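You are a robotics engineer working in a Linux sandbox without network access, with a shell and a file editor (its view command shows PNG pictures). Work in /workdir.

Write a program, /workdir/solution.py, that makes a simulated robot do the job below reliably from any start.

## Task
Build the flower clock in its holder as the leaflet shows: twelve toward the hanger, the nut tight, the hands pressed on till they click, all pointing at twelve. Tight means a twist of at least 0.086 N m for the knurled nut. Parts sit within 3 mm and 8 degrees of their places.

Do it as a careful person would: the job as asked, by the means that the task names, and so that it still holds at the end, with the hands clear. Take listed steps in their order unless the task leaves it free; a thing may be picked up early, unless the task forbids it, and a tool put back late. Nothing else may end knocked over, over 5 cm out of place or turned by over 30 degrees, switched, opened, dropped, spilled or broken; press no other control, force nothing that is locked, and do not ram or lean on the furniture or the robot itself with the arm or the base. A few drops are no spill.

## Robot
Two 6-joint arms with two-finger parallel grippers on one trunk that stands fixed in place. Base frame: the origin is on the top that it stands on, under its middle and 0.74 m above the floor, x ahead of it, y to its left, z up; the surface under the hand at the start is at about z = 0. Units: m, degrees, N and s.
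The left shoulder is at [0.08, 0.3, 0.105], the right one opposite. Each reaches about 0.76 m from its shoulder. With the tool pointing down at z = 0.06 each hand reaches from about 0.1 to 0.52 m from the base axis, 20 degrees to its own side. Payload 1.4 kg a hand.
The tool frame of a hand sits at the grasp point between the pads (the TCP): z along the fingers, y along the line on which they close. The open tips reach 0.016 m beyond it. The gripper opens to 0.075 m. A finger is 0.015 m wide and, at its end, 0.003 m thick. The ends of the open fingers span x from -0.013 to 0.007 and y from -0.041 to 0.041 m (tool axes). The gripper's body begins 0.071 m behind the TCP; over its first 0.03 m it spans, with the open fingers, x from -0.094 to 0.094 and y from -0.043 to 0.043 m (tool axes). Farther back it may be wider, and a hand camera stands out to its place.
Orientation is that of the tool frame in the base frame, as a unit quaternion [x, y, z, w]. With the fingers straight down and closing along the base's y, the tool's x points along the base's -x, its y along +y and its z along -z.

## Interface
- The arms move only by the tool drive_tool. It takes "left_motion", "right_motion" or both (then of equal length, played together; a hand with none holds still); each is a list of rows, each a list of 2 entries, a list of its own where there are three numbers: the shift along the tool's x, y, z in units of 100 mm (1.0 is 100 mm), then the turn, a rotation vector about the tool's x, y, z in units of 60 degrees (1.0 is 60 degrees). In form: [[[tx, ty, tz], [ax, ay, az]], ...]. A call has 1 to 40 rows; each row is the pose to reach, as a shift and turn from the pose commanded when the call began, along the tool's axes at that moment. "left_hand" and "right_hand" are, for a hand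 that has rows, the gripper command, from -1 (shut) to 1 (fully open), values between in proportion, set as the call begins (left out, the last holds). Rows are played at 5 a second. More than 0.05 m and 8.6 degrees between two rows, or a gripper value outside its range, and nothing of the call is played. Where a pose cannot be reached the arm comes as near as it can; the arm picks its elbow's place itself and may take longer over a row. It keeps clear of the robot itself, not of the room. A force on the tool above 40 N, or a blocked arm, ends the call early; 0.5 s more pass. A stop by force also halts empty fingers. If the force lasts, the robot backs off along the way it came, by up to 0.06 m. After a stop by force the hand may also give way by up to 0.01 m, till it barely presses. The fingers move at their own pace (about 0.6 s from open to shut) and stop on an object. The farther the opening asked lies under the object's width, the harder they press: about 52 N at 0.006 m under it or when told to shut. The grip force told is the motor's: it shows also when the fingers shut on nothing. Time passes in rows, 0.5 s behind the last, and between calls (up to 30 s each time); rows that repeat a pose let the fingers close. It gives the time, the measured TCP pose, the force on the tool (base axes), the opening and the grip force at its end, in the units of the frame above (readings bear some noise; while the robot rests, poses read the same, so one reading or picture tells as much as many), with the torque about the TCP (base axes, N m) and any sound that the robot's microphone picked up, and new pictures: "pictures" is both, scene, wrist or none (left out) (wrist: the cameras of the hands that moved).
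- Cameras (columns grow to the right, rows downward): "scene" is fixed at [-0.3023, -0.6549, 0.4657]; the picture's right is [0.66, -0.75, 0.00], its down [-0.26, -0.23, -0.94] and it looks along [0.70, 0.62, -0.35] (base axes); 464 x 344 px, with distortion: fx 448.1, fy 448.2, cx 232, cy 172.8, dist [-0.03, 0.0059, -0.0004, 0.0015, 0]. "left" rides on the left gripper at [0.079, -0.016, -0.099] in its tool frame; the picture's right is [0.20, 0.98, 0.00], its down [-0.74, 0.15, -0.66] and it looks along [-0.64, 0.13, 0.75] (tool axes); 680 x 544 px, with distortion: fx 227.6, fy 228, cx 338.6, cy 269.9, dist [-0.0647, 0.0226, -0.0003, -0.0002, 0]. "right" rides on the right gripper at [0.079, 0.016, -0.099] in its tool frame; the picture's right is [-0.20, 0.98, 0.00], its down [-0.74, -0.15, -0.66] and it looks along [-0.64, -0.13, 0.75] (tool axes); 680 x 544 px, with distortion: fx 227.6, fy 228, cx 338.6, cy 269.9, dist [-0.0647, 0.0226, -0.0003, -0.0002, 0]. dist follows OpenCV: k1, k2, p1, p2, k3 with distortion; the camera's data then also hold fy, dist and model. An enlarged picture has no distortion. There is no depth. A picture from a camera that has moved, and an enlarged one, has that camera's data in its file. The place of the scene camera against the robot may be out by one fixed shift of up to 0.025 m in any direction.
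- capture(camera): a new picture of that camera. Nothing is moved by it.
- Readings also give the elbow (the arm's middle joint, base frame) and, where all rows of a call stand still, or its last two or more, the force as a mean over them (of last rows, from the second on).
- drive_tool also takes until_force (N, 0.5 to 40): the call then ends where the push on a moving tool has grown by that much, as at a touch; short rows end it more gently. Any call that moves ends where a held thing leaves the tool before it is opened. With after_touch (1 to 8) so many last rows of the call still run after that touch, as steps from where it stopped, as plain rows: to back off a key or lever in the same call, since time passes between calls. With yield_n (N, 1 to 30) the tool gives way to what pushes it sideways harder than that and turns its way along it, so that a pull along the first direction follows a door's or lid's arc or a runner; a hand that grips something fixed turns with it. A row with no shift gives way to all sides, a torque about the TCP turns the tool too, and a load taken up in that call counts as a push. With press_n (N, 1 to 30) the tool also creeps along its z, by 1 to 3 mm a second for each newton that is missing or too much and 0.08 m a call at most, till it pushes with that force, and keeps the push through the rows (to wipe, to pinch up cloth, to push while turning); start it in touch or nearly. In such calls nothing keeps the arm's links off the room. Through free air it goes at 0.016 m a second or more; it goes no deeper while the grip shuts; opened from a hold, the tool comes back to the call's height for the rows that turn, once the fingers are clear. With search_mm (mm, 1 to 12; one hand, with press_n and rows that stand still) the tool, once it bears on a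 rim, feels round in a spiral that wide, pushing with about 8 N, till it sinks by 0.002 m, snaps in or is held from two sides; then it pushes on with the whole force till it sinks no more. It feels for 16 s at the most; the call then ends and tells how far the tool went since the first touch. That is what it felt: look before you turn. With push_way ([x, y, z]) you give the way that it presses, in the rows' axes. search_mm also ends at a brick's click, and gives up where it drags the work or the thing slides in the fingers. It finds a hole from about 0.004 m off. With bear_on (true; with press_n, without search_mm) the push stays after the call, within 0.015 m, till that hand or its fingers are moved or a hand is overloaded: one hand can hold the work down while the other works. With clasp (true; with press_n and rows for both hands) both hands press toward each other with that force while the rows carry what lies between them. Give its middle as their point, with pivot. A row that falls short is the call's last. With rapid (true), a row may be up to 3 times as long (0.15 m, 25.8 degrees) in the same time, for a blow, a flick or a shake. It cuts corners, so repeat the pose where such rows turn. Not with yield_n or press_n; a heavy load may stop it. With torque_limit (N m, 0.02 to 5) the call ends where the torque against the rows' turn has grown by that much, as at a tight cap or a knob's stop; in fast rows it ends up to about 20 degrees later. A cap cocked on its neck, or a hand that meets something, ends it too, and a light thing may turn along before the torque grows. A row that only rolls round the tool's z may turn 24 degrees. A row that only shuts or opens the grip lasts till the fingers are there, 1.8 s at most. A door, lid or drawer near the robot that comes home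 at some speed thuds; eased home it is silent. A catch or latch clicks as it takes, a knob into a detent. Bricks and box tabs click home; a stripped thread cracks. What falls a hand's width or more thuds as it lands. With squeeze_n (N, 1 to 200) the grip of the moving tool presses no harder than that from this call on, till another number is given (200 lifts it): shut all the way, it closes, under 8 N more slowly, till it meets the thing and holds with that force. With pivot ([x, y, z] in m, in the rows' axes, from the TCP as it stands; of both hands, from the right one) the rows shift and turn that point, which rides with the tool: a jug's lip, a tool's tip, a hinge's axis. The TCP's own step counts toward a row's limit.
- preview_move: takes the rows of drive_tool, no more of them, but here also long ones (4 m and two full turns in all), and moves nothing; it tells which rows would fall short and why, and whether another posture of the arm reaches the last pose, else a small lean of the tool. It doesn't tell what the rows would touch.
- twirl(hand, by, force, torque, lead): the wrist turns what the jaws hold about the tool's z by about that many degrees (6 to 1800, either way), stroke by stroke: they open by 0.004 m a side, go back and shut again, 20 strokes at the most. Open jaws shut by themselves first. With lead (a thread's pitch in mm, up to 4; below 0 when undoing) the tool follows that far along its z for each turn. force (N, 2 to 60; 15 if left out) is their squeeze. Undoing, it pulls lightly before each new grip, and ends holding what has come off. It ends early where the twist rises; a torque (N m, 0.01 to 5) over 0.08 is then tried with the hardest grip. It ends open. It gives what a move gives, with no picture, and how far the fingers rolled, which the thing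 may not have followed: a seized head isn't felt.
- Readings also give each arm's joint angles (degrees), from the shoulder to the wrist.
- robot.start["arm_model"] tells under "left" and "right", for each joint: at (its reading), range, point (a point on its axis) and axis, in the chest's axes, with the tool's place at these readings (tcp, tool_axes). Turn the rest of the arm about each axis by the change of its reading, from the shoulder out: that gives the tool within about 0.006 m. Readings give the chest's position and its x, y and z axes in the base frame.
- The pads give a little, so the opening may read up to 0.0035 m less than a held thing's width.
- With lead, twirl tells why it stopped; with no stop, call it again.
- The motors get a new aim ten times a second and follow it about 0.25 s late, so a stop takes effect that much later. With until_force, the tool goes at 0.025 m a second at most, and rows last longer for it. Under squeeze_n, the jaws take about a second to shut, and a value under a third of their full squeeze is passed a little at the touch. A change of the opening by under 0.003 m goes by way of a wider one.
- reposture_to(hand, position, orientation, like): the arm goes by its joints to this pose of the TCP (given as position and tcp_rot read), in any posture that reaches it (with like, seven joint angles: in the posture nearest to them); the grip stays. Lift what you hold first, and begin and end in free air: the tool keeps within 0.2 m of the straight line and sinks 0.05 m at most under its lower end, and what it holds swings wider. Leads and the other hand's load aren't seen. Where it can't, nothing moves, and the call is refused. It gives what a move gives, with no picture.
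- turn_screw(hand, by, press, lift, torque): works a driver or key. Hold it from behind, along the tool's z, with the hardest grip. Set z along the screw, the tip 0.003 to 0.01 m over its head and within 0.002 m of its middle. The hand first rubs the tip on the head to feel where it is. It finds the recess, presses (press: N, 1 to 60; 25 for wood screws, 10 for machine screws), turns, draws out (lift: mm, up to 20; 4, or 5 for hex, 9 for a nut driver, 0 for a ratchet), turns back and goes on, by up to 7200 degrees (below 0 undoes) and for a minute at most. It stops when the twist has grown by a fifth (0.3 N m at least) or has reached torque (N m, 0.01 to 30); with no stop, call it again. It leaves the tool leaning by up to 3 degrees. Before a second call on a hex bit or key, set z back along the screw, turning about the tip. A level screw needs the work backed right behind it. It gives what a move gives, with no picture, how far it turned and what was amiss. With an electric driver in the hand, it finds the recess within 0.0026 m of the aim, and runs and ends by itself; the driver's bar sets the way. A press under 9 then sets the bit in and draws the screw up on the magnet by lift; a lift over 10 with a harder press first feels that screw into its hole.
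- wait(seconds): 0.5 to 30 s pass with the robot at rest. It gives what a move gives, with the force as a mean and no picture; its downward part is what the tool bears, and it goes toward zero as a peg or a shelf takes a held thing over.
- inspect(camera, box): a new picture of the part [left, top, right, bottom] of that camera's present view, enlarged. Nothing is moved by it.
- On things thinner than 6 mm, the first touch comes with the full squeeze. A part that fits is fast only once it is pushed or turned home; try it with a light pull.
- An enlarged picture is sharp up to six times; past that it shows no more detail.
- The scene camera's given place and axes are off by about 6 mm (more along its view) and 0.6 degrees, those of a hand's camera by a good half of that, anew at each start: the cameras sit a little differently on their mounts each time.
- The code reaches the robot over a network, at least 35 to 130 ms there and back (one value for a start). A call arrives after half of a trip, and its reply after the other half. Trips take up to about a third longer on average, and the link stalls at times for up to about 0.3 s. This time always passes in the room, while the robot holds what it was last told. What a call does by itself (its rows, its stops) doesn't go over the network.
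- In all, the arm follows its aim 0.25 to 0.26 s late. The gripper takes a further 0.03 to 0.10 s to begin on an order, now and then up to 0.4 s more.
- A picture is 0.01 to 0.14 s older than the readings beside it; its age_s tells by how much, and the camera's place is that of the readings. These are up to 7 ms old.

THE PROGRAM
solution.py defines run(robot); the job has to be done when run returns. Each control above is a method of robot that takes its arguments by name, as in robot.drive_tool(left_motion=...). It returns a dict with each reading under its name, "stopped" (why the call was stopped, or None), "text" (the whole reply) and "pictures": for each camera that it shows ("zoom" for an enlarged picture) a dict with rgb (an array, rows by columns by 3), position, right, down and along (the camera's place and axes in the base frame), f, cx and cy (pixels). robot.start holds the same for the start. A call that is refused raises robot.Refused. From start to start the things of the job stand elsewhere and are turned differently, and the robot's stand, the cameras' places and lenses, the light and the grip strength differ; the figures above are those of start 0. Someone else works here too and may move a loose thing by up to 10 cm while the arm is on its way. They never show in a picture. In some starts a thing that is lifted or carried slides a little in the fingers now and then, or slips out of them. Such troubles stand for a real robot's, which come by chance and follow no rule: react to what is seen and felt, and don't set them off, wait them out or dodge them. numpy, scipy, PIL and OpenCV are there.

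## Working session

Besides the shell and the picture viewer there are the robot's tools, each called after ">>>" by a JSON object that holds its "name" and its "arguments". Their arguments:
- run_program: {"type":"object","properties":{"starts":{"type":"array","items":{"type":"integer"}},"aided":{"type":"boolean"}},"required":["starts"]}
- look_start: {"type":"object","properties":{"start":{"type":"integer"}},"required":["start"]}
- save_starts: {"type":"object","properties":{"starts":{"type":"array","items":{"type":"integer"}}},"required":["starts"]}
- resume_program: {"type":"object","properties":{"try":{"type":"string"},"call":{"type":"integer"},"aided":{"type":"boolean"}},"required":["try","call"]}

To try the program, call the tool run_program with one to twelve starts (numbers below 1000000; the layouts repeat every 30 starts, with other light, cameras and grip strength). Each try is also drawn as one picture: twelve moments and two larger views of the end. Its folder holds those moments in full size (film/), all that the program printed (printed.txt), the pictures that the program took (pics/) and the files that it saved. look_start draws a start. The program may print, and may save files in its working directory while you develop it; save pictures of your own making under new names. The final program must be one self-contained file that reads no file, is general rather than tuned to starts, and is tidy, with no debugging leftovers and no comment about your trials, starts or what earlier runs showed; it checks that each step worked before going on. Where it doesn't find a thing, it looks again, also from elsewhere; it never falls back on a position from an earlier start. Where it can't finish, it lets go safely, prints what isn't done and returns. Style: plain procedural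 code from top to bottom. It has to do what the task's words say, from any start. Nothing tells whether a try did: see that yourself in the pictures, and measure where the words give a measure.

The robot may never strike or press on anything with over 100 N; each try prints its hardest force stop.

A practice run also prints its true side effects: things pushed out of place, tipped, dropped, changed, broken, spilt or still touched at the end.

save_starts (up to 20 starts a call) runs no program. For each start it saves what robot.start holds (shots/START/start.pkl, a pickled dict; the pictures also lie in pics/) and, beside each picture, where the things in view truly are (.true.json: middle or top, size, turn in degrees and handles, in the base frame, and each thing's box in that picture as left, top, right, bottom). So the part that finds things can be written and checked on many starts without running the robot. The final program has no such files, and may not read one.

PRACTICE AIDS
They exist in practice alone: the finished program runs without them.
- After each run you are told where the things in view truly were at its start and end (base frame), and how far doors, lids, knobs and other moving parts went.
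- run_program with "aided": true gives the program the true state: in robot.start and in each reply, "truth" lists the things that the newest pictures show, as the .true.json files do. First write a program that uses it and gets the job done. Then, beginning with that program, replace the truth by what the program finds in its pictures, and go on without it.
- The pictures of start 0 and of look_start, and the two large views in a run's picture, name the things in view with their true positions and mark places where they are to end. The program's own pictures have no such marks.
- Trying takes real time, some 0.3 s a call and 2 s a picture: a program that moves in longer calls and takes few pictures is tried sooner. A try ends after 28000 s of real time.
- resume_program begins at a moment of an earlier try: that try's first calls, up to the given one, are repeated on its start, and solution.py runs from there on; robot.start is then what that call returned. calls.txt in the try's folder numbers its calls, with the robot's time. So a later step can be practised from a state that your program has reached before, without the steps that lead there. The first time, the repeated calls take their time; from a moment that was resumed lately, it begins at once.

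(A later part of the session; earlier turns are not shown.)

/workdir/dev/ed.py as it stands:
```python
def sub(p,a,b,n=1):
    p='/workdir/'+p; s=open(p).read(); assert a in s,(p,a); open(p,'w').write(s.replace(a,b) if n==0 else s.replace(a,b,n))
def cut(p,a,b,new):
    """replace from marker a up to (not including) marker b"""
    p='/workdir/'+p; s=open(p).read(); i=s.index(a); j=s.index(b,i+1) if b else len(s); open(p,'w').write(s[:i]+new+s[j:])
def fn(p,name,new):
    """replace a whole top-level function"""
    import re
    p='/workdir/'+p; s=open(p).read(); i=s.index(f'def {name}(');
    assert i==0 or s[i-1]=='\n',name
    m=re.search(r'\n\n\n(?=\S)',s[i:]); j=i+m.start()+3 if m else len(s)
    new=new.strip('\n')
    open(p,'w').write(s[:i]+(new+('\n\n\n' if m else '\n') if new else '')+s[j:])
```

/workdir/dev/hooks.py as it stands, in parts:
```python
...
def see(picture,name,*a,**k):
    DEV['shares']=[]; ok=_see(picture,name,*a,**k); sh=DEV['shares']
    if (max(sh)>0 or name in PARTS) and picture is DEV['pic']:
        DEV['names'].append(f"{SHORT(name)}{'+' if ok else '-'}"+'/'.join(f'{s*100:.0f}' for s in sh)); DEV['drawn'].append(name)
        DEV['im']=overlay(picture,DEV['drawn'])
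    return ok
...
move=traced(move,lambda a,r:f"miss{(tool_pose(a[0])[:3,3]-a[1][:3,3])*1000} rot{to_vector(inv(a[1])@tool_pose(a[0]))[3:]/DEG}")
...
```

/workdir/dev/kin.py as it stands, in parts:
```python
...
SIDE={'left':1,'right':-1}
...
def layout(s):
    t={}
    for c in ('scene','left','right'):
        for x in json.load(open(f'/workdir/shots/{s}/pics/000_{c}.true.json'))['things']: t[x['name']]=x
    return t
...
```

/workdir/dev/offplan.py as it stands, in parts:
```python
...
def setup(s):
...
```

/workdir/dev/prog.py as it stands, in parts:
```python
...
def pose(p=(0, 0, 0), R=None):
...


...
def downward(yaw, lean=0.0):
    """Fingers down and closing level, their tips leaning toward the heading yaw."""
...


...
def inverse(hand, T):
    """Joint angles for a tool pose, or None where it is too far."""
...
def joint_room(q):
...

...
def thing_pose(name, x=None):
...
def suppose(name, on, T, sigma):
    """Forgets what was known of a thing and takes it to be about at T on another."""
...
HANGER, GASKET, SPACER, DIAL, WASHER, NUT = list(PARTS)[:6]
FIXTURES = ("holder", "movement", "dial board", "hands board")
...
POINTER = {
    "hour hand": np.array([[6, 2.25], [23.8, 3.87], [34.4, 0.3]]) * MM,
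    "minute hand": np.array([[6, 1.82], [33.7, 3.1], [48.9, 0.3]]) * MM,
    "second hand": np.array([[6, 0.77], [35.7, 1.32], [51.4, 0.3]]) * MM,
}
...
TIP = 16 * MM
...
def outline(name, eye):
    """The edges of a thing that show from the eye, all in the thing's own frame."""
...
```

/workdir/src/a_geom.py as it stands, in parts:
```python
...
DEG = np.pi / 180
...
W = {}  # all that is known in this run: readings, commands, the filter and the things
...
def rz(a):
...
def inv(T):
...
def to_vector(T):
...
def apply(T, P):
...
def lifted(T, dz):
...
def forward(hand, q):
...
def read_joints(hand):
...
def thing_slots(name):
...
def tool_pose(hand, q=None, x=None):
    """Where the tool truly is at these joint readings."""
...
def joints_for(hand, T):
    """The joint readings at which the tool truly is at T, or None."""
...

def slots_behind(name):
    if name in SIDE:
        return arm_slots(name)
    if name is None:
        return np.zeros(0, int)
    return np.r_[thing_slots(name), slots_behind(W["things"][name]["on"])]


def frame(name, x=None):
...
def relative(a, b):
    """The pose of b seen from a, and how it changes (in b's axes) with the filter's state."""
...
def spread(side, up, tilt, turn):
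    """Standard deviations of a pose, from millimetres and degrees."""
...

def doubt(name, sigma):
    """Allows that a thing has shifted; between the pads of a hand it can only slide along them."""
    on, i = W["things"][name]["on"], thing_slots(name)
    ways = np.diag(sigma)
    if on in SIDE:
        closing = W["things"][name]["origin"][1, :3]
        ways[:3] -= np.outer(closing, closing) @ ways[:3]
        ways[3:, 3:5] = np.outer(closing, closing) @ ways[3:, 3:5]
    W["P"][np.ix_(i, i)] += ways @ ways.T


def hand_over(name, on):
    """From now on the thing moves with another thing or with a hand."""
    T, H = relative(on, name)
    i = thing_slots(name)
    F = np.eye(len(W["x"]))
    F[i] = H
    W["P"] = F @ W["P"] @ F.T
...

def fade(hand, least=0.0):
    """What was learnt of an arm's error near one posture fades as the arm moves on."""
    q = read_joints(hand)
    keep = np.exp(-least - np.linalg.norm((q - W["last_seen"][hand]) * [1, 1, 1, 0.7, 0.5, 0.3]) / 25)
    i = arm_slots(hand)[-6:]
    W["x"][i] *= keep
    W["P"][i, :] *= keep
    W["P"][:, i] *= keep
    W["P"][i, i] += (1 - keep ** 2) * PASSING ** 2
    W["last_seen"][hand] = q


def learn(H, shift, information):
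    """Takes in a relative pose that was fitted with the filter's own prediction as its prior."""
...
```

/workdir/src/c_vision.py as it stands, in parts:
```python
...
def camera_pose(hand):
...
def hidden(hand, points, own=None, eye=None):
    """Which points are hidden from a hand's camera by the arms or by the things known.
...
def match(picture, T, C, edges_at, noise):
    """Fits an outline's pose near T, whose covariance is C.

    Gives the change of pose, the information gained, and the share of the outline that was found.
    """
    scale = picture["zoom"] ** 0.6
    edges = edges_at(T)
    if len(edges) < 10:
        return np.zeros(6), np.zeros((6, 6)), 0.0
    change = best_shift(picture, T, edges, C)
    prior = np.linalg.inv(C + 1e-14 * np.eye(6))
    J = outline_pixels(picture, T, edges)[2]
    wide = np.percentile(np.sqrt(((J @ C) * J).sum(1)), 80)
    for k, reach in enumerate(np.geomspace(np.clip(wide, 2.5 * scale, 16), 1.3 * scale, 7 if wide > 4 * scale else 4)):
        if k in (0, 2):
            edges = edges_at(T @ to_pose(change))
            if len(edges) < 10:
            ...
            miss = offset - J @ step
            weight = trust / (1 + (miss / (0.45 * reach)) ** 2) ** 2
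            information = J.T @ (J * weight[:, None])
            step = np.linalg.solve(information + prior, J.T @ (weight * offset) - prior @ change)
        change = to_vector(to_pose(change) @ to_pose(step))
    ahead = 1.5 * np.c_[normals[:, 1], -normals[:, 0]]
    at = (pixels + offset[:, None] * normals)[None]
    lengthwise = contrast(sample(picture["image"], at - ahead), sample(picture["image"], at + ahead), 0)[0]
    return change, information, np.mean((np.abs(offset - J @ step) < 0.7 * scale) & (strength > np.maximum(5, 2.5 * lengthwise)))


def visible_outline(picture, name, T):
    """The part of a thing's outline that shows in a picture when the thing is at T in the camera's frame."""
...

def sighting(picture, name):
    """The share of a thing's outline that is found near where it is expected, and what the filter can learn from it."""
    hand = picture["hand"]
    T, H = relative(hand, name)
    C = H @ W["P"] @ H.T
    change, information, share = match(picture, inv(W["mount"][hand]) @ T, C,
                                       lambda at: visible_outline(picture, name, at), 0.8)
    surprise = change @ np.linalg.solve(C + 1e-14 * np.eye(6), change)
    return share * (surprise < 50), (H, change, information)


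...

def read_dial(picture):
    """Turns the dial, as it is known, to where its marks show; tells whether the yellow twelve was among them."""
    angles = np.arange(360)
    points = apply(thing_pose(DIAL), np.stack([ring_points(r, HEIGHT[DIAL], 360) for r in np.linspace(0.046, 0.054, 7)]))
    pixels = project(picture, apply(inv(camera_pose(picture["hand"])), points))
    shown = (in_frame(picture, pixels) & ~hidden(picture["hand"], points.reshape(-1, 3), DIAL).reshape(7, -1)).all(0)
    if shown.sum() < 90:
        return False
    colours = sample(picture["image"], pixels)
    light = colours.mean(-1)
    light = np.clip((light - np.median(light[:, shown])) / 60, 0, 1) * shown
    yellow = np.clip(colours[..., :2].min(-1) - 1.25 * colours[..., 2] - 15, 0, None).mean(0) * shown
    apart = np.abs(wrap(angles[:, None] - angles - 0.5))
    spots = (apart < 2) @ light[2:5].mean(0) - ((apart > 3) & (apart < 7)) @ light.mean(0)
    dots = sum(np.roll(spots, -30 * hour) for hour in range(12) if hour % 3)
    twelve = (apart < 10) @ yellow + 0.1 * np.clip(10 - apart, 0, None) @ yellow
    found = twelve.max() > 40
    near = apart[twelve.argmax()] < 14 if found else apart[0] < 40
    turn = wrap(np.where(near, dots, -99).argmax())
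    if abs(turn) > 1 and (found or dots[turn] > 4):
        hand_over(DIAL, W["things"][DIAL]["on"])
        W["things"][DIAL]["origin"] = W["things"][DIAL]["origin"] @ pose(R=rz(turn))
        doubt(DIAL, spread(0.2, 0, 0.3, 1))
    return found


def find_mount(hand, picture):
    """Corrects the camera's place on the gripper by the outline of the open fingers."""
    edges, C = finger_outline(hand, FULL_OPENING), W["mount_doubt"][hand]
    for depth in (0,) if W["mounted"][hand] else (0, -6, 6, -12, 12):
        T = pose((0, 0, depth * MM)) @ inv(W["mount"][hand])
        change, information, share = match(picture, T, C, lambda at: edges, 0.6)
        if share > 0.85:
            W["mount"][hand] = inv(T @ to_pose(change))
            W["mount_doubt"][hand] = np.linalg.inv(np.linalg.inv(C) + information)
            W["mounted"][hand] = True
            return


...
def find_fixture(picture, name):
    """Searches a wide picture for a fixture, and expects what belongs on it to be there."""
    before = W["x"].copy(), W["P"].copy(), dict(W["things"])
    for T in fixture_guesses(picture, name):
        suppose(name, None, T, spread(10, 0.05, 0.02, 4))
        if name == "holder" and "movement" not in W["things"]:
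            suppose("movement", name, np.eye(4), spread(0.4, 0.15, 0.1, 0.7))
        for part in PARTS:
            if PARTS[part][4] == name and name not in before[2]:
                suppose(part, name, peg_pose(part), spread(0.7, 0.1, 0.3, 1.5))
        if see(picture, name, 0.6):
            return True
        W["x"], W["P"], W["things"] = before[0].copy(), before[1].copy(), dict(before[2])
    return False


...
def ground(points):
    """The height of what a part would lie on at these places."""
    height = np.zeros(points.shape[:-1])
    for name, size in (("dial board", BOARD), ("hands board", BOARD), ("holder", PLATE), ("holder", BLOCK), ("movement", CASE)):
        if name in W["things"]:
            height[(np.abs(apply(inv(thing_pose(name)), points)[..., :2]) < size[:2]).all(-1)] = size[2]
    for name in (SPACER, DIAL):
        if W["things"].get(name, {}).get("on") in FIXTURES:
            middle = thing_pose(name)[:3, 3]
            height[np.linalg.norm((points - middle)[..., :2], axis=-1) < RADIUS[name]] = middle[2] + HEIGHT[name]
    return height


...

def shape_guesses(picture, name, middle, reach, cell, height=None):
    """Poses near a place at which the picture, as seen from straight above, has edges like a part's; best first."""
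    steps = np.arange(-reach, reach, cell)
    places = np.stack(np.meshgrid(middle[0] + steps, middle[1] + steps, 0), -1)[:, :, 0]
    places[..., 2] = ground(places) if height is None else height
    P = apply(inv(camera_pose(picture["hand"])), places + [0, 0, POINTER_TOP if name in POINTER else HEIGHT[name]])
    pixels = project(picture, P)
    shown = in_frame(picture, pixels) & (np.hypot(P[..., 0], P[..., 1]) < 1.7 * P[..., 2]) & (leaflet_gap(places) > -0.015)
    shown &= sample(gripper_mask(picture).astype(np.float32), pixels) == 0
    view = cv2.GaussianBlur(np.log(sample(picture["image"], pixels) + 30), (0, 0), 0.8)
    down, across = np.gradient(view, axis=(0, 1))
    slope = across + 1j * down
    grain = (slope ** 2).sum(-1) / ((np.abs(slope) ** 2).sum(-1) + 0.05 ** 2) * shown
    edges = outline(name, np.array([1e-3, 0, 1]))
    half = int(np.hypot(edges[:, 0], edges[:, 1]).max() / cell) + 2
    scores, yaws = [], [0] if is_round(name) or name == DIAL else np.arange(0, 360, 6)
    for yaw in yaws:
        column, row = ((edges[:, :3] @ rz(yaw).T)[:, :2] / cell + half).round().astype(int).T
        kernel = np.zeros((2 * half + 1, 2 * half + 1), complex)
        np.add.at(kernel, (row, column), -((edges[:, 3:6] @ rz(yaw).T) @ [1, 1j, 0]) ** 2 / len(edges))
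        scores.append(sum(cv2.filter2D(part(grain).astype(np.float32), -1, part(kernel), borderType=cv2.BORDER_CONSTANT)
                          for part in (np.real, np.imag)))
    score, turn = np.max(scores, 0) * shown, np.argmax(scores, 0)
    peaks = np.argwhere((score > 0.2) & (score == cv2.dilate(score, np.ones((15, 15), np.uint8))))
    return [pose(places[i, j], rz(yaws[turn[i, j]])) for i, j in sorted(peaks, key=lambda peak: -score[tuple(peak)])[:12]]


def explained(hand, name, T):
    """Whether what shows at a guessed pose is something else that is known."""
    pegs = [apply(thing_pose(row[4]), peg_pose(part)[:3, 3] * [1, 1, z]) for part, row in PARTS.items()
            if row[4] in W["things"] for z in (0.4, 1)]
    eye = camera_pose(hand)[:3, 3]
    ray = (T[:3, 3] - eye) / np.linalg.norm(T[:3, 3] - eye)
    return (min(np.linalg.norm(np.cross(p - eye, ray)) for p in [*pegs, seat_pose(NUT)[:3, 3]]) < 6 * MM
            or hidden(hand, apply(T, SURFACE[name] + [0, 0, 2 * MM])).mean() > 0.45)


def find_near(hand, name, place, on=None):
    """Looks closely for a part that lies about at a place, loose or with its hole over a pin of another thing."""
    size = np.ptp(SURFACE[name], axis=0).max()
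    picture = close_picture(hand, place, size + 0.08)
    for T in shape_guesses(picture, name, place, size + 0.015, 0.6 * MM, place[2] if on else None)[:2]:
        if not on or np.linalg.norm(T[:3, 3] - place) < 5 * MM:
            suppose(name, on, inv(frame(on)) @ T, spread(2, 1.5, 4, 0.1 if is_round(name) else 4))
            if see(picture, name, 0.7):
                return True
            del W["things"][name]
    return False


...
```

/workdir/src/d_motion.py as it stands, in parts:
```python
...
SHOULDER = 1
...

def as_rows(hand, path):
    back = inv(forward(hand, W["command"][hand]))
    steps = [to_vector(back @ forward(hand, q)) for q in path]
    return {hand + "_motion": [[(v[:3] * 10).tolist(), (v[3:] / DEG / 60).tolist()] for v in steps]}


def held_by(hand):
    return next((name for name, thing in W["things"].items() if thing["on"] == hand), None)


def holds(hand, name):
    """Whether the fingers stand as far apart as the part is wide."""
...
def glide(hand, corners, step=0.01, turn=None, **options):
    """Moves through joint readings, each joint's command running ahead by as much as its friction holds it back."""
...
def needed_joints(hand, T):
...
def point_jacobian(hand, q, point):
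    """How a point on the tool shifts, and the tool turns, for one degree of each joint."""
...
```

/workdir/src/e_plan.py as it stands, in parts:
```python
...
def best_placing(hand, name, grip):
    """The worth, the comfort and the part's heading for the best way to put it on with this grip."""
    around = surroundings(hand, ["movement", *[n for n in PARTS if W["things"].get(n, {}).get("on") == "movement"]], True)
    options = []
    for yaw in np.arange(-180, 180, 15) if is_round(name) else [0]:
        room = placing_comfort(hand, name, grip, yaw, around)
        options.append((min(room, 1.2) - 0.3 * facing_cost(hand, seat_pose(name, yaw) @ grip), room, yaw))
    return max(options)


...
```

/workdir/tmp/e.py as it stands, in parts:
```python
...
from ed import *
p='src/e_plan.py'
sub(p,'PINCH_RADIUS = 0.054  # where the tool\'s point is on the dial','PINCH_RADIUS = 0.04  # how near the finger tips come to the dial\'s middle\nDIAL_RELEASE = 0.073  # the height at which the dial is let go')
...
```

View /workdir/tmp/m.png

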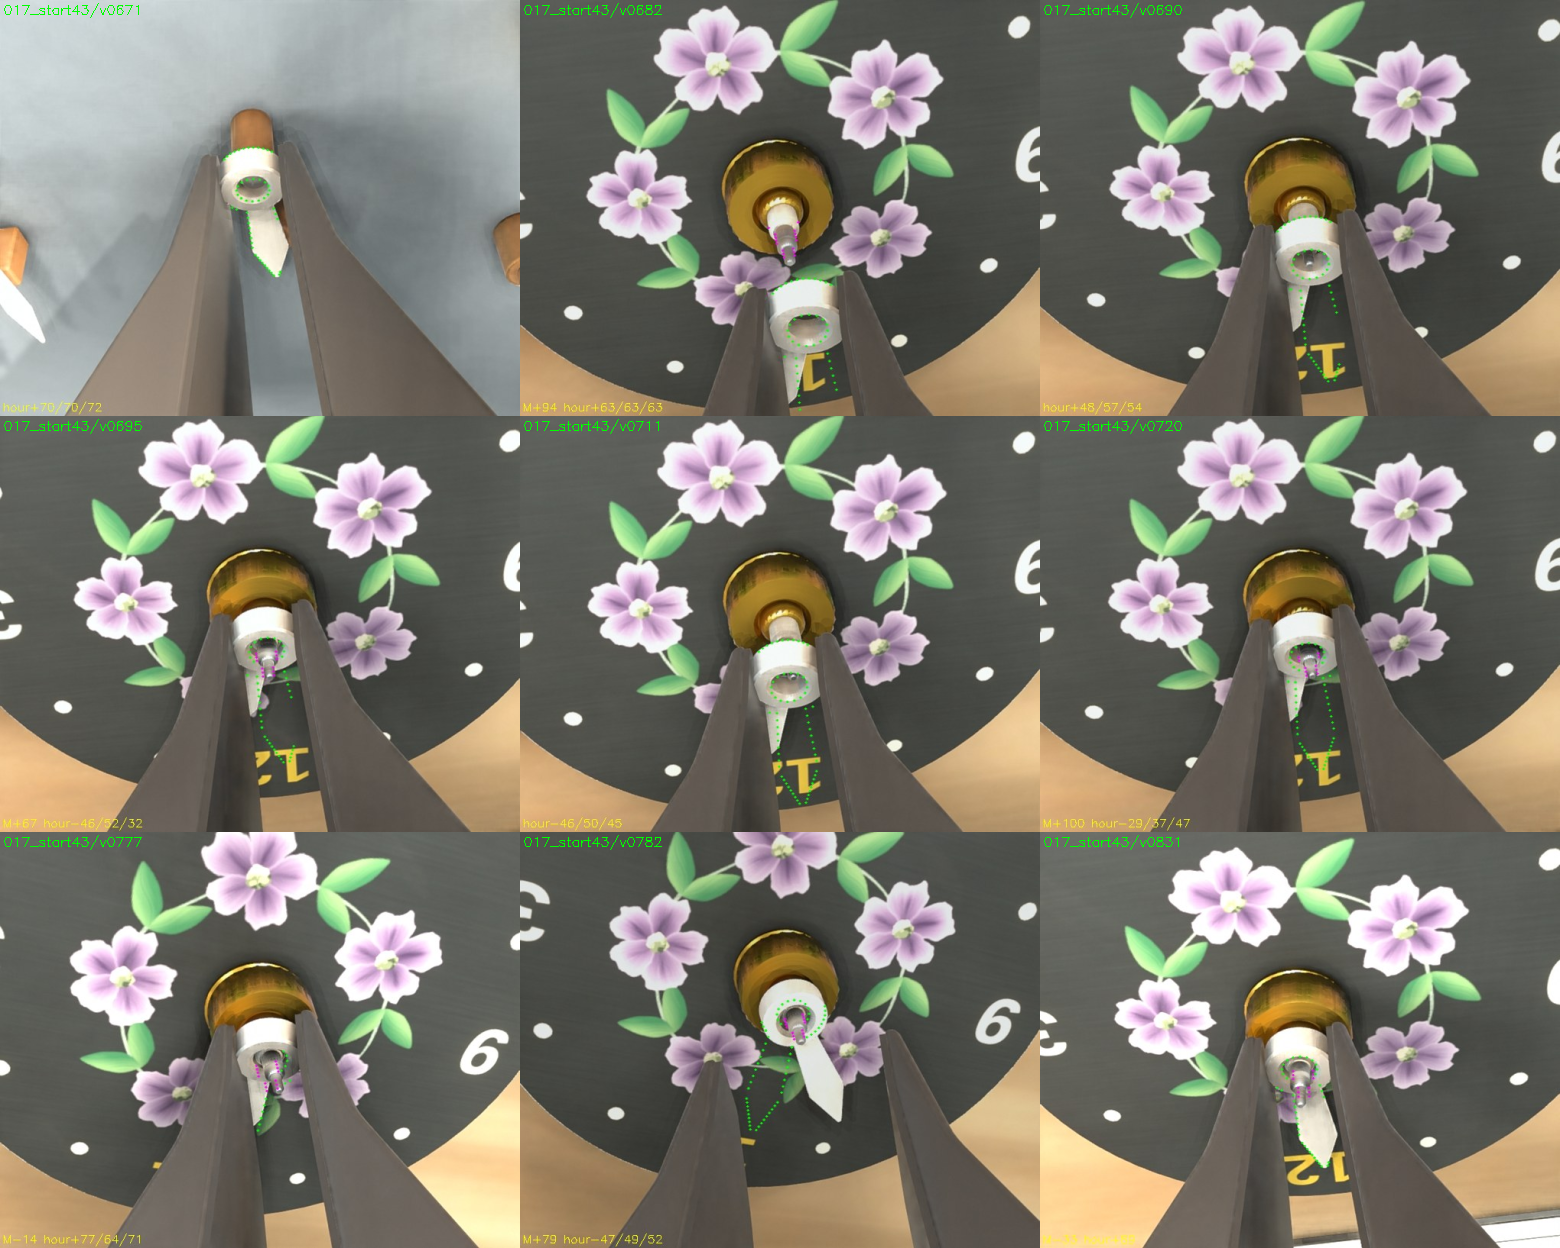

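```bash
cd /workdir && cat > tmp/t_turn.py <<'E'
exec(open('/workdir/dev/offplan.py').read().split("if __name__")[0])
setup(0)
for x in (0.305,0.355):
  for y in (-0.06,-0.01,0.04,0.09,0.14,0.19):
    suppose('holder',None,pose((x,y,0)),np.zeros(6))
    out=[]
    for hand in SIDE:
        for lean in (0,5,10,15):
          res=[]
          for z in (0.078,0.1):
            hs=np.arange(-180,180,10); 
            def T(h): return thing_pose('movement')@pose((0,0,z),downward(h,lean))@pose((0,0,-TIP))
            ok=np.array([joint_room(inverse(hand,T(h)))>5 for h in hs])
            res.append(ok.sum()*10)
          out.append(f"{hand[0]}{lean}:{res[0]}/{res[1]}")
    print(x,y,' '.join(out))
E
python3 tmp/t_turn.py; python3 - <<'E'
import sys; sys.path.insert(0,'/workdir/dev')
from kin import layout
print([(s,layout(s)['clock holder']['centre'][:2]) for s in range(20)])
E
```

```text
0.305 -0.06 l0:80/0 l5:240/0 l10:180/120 l15:180/140 r0:240/240 r5:240/240 r10:230/230 r15:220/220
0.305 -0.01 l0:240/110 l5:230/230 l10:230/200 l15:220/190 r0:230/140 r5:230/230 r10:230/230 r15:230/190
0.305 0.04 l0:240/240 l5:240/240 l10:230/230 l15:220/220 r0:120/40 r5:240/0 r10:220/160 r15:200/160
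0.305 0.09 l0:240/240 l5:230/230 l10:230/230 l15:230/230 r0:10/0 r5:0/0 r10:110/0 r15:150/110
0.305 0.14 l0:240/240 l5:240/240 l10:230/230 l15:220/220 r0:0/0 r5:0/0 r10:0/0 r15:0/0
0.305 0.19 l0:240/240 l5:240/240 l10:230/230 l15:220/220 r0:0/0 r5:0/0 r10:0/0 r15:0/0
0.355 -0.06 l0:0/0 l5:0/0 l10:90/0 l15:140/110 r0:230/140 r5:230/230 r10:230/220 r15:230/200
0.355 -0.01 l0:100/20 l5:230/0 l10:200/140 l15:190/160 r0:140/60 r5:240/140 r10:220/170 r15:200/180
0.355 0.04 l0:240/110 l5:230/230 l10:230/210 l15:230/190 r0:20/0 r5:0/0 r10:150/50 r15:170/130
0.355 0.09 l0:240/240 l5:240/240 l10:220/220 l15:220/220 r0:0/0 r5:0/0 r10:0/0 r15:90/0
0.355 0.14 l0:240/240 l5:230/230 l10:230/230 l15:230/230 r0:0/0 r5:0/0 r10:0/0 r15:0/0
0.355 0.19 l0:240/240 l5:230/230 l10:230/230 l15:230/230 r0:0/0 r5:0/0 r10:0/0 r15:0/0
[(0, [0.355, -0.01]), (1, [0.355, -0.01]), (2, [0.355, 0.04]), (3, [0.355, 0.09]), (4, [0.355, -0.01]), (5, [0.355, 0.19]), (6, [0.305, 0.04]), (7, [0.355, -0.01]), (8, [0.305, 0.04]), (9, [0.355, 0.19]), (10, [0.305, 0.04]), (11, [0.355, 0.09]), (12, [0.305, -0.01]), (13, [0.305, 0.04]), (14, [0.355, 0.09]), (15, [0.305, -0.06]), (16, [0.305, 0.09]), (17, [0.355, 0.09]), (18, [0.355, 0.09]), (19, [0.305, 0.04])]
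```

```bash
cd /workdir && cat > tmp/e1.py <<'E'
import sys; sys.path.insert(0,'/workdir/dev')
from ed import *
# ---- filter
fn('src/a_geom.py','doubt','''
def doubt(name, sigma):
    """Allows that a thing has shifted; what the pads grip by its sides can only slide along them."""
    thing, i = W["things"][name], thing_slots(name)
    ways = np.diag(sigma)
    if thing["on"] in SIDE and name != DIAL:
        closing = thing["origin"][1, :3]
        ways[:3] -= np.outer(closing, closing) @ ways[:3]
        ways[3:, 3:5] = np.outer(closing, closing) @ ways[3:, 3:5]
    W["P"][np.ix_(i, i)] += ways @ ways.T


def displace(name, change):
    """Takes a thing to have moved by a pose given in its own frame."""
    hand_over(name, W["things"][name]["on"])
    W["things"][name]["origin"] = W["things"][name]["origin"] @ change
''')
sub('src/a_geom.py','''def fade(hand''','''def belief():
    return W["x"].copy(), W["P"].copy(), dict(W["things"])


def go_back_to(earlier):
    W["x"], W["P"], W["things"] = earlier[0].copy(), earlier[1].copy(), dict(earlier[2])


def fade(hand''')
# ---- vision
sub('src/c_vision.py','''    Gives the change of pose, the information gained, and the share of the outline that was found.
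''','''    Gives the change of pose, the information gained, and which points of the outline were found.
''')
sub('src/c_vision.py','return np.zeros(6), np.zeros((6, 6)), 0.0','return np.zeros(6), np.zeros((6, 6)), np.zeros(1, bool)',0)
sub('src/c_vision.py','''np.mean((np.abs(offset - J @ step) < 0.7 * scale) & (strength > np.maximum(5, 2.5 * lengthwise)))''','''(np.abs(offset - J @ step) < 0.7 * scale) & (strength > np.maximum(5, 2.5 * lengthwise))''')
fn('src/c_vision.py','sighting','''
def shown(hand, name):
    """The share of a thing's outline that nothing should hide from a hand's camera."""
    T = thing_pose(name)
    return 1 - hidden(hand, apply(T, outline(name, apply(inv(T), camera_pose(hand)[:3, 3]))[:, :3]), name).mean()


def sighting(picture, name):
    """Which points of a thing's outline are found near where it is expected, and what the filter can learn from them."""
    hand = picture["hand"]
    T, H = relative(hand, name)
    C = H @ W["P"] @ H.T
    change, information, found = match(picture, inv(W["mount"][hand]) @ T, C,
                                       lambda at: visible_outline(picture, name, at), 0.8)
    surprise = change @ np.linalg.solve(C + 1e-14 * np.eye(6), change)
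    return found & (surprise < 50), (H, change, information)


def leeway(name):
    """How far a part may have shifted unnoticed."""
    on = W["things"][name]["on"]
    if on in SIDE:
        return spread(2.5, 2.5, 8, 8)
    return {"movement": spread(0.5, 3, 5, 8), None: spread(3, 0.5, 2, 8)}.get(on, spread(2, 1, 5, 8))
''')
fn('src/c_vision.py','see','''
def see(picture, name, least=0.5, shifted=False):
    """Looks for a thing where it is expected or, if it may have shifted, around there; tells whether it was found."""
    guesses = [(0, 0)] + [(0.35, 0), (1, 0)] * shifted
    guesses += [(0.35, s * turn) for turn in range(7, 50, 7) for s in (1, -1)] * (shifted and name in POINTER)
    before, best = belief(), (-np.inf, 0, None, None)
    for looseness, turn in guesses:
        go_back_to(before)
        if turn:
            displace(name, pose(R=rz(turn)))
        if looseness:
            doubt(name, looseness * leeway(name))
        found, lesson = sighting(picture, name)
        evidence = found.sum() - 0.7 * (~found).sum()
        if evidence > best[0] + 0.13 * len(found):
            best = evidence, found.mean(), lesson, belief()
        if best[1] > 0.85:
            break
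    _, share, lesson, after = best
    go_back_to(after if share >= least else before)
    if share >= least:
        learn(*lesson)
    return share >= least
''')
sub('src/c_vision.py','''        hand_over(DIAL, W["things"][DIAL]["on"])
        W["things"][DIAL]["origin"] = W["things"][DIAL]["origin"] @ pose(R=rz(turn))
''','''        displace(DIAL, pose(R=rz(turn)))
''')
s=open('/workdir/src/c_vision.py').read()
i=s.index('def read_dial'); j=s.index('def find_mount')
s=s[:i]+s[i:j].replace('shown','showing')+s[j:]
i=s.index('def shape_guesses'); j=s.index('def explained')
s=s[:i]+s[i:j].replace('shown','showing')+s[j:]
open('/workdir/src/c_vision.py','w').write(s)
sub('src/c_vision.py','''        change, information, share = match(picture, T, C, lambda at: edges, 0.6)
        if share > 0.85:''','''        change, information, found = match(picture, T, C, lambda at: edges, 0.6)
        if found.mean() > 0.85:''')
sub('src/c_vision.py','''    before = W["x"].copy(), W["P"].copy(), dict(W["things"])
    for T in''','''    before = belief()
    for T in''')
sub('src/c_vision.py','''        W["x"], W["P"], W["things"] = before[0].copy(), before[1].copy(), dict(before[2])
''','''        go_back_to(before)
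''')
sub('src/c_vision.py','''if W["things"].get(name, {}).get("on") in FIXTURES:''','''if is_on(name, "movement"):''')
sub('src/c_vision.py','''            if see(picture, name, 0.7):
                return True''','''            if shown(hand, name) > 0.6 and see(picture, name, 0.7):
                return True''')
sub('src/a_geom.py','''def slots_behind''','''def is_on(name, other):
    return name in W["things"] and W["things"][name]["on"] == other


def slots_behind''')
sub('src/e_plan.py','''if W["things"].get(n, {}).get("on") == "movement"]''','''if is_on(n, "movement")]''')
# ---- motion
fn('src/d_motion.py','as_rows','''
def as_rows(hand, path):
    """The robot's rows for joint angles; a turn counts on past 180 degrees."""
    back, rows, turn = inv(forward(hand, W["command"][hand])), [], np.zeros(3)
    for q in path:
        step = to_vector(back @ forward(hand, q))
        other_way = step[3:] * (1 - 2 * np.pi / max(np.linalg.norm(step[3:]), 1e-9))
        turn = min(step[3:], other_way, key=lambda t: np.linalg.norm(t - turn))
        rows.append([(step[:3] * 10).tolist(), (turn / DEG / 60).tolist()])
    return {hand + "_motion": rows}
''')
fn('src/d_motion.py','above','''
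def swung_up(hand, q, rise):
    """Joint readings at which the shoulder alone has raised the tool."""
    return q + np.eye(6)[SHOULDER] * rise / point_jacobian(hand, q, np.zeros(3))[2, SHOULDER]


def over(hand, T, rise):
    """Joint readings straight above a pose, or else where the shoulder swings the tool up from it."""
    q = joints_for(hand, lifted(T, rise))
    return q if joint_room(q) > 1 else swung_up(hand, needed_joints(hand, T), rise)


def lift(hand, rise, step=0.008):
    if joint_room(joints_for(hand, lifted(tool_pose(hand), rise))) > 1:
        move(hand, lifted(tool_pose(hand), rise), step)
    else:
        glide(hand, [swung_up(hand, read_joints(hand), rise)], step)
''')
E
python3 tmp/e1.py; sed -i 's/r=_sighting(picture,name); DEV\[.shares.\].append(r\[0\]); return r/r=_sighting(picture,name); DEV["shares"].append(r[0].mean()); return r/' dev/hooks.py; sed -i "s#+'/'.join(f'{s\*100:.0f}' for s in sh))#+'/'.join(f'{s*100:.0f}' for s in (sh if len(sh)<5 else sh[:3]+[max(sh[3:])])))#" dev/hooks.py; grep -n "shares" dev/hooks.py; cat dev/draw.py
```

```text
32:    r=_sighting(picture,name); DEV["shares"].append(r[0].mean()); return r
35:    DEV['shares']=[]; ok=_see(picture,name,*a,**k); sh=DEV['shares']
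def overlay(picture, names, scale=1):
    im=cv2.resize(np.ascontiguousarray(picture['rgb'][:,:,::-1]),None,fx=scale,fy=scale,interpolation=cv2.INTER_CUBIC)
    h=picture['hand']
    for name in names:
        if name=='fingers':
            e=finger_outline(h,opening(h)); T=inv(W['mount'][h])
        else:
            if name not in W['things']: continue
            T=inv(camera_pose(h))@thing_pose(name); e=visible_outline(picture,name,T)
        if not len(e): continue
        for u in project(picture,apply(T,e[:,:3])):
            u=((u+.5)*scale-.5)
            if np.abs(u).max()<5000: cv2.circle(im,(int(u[0]*8),int(u[1]*8)),8,(0,255,0) if name not in('movement','fingers') else (255,0,255),-1,cv2.LINE_AA,3)
    return im
```

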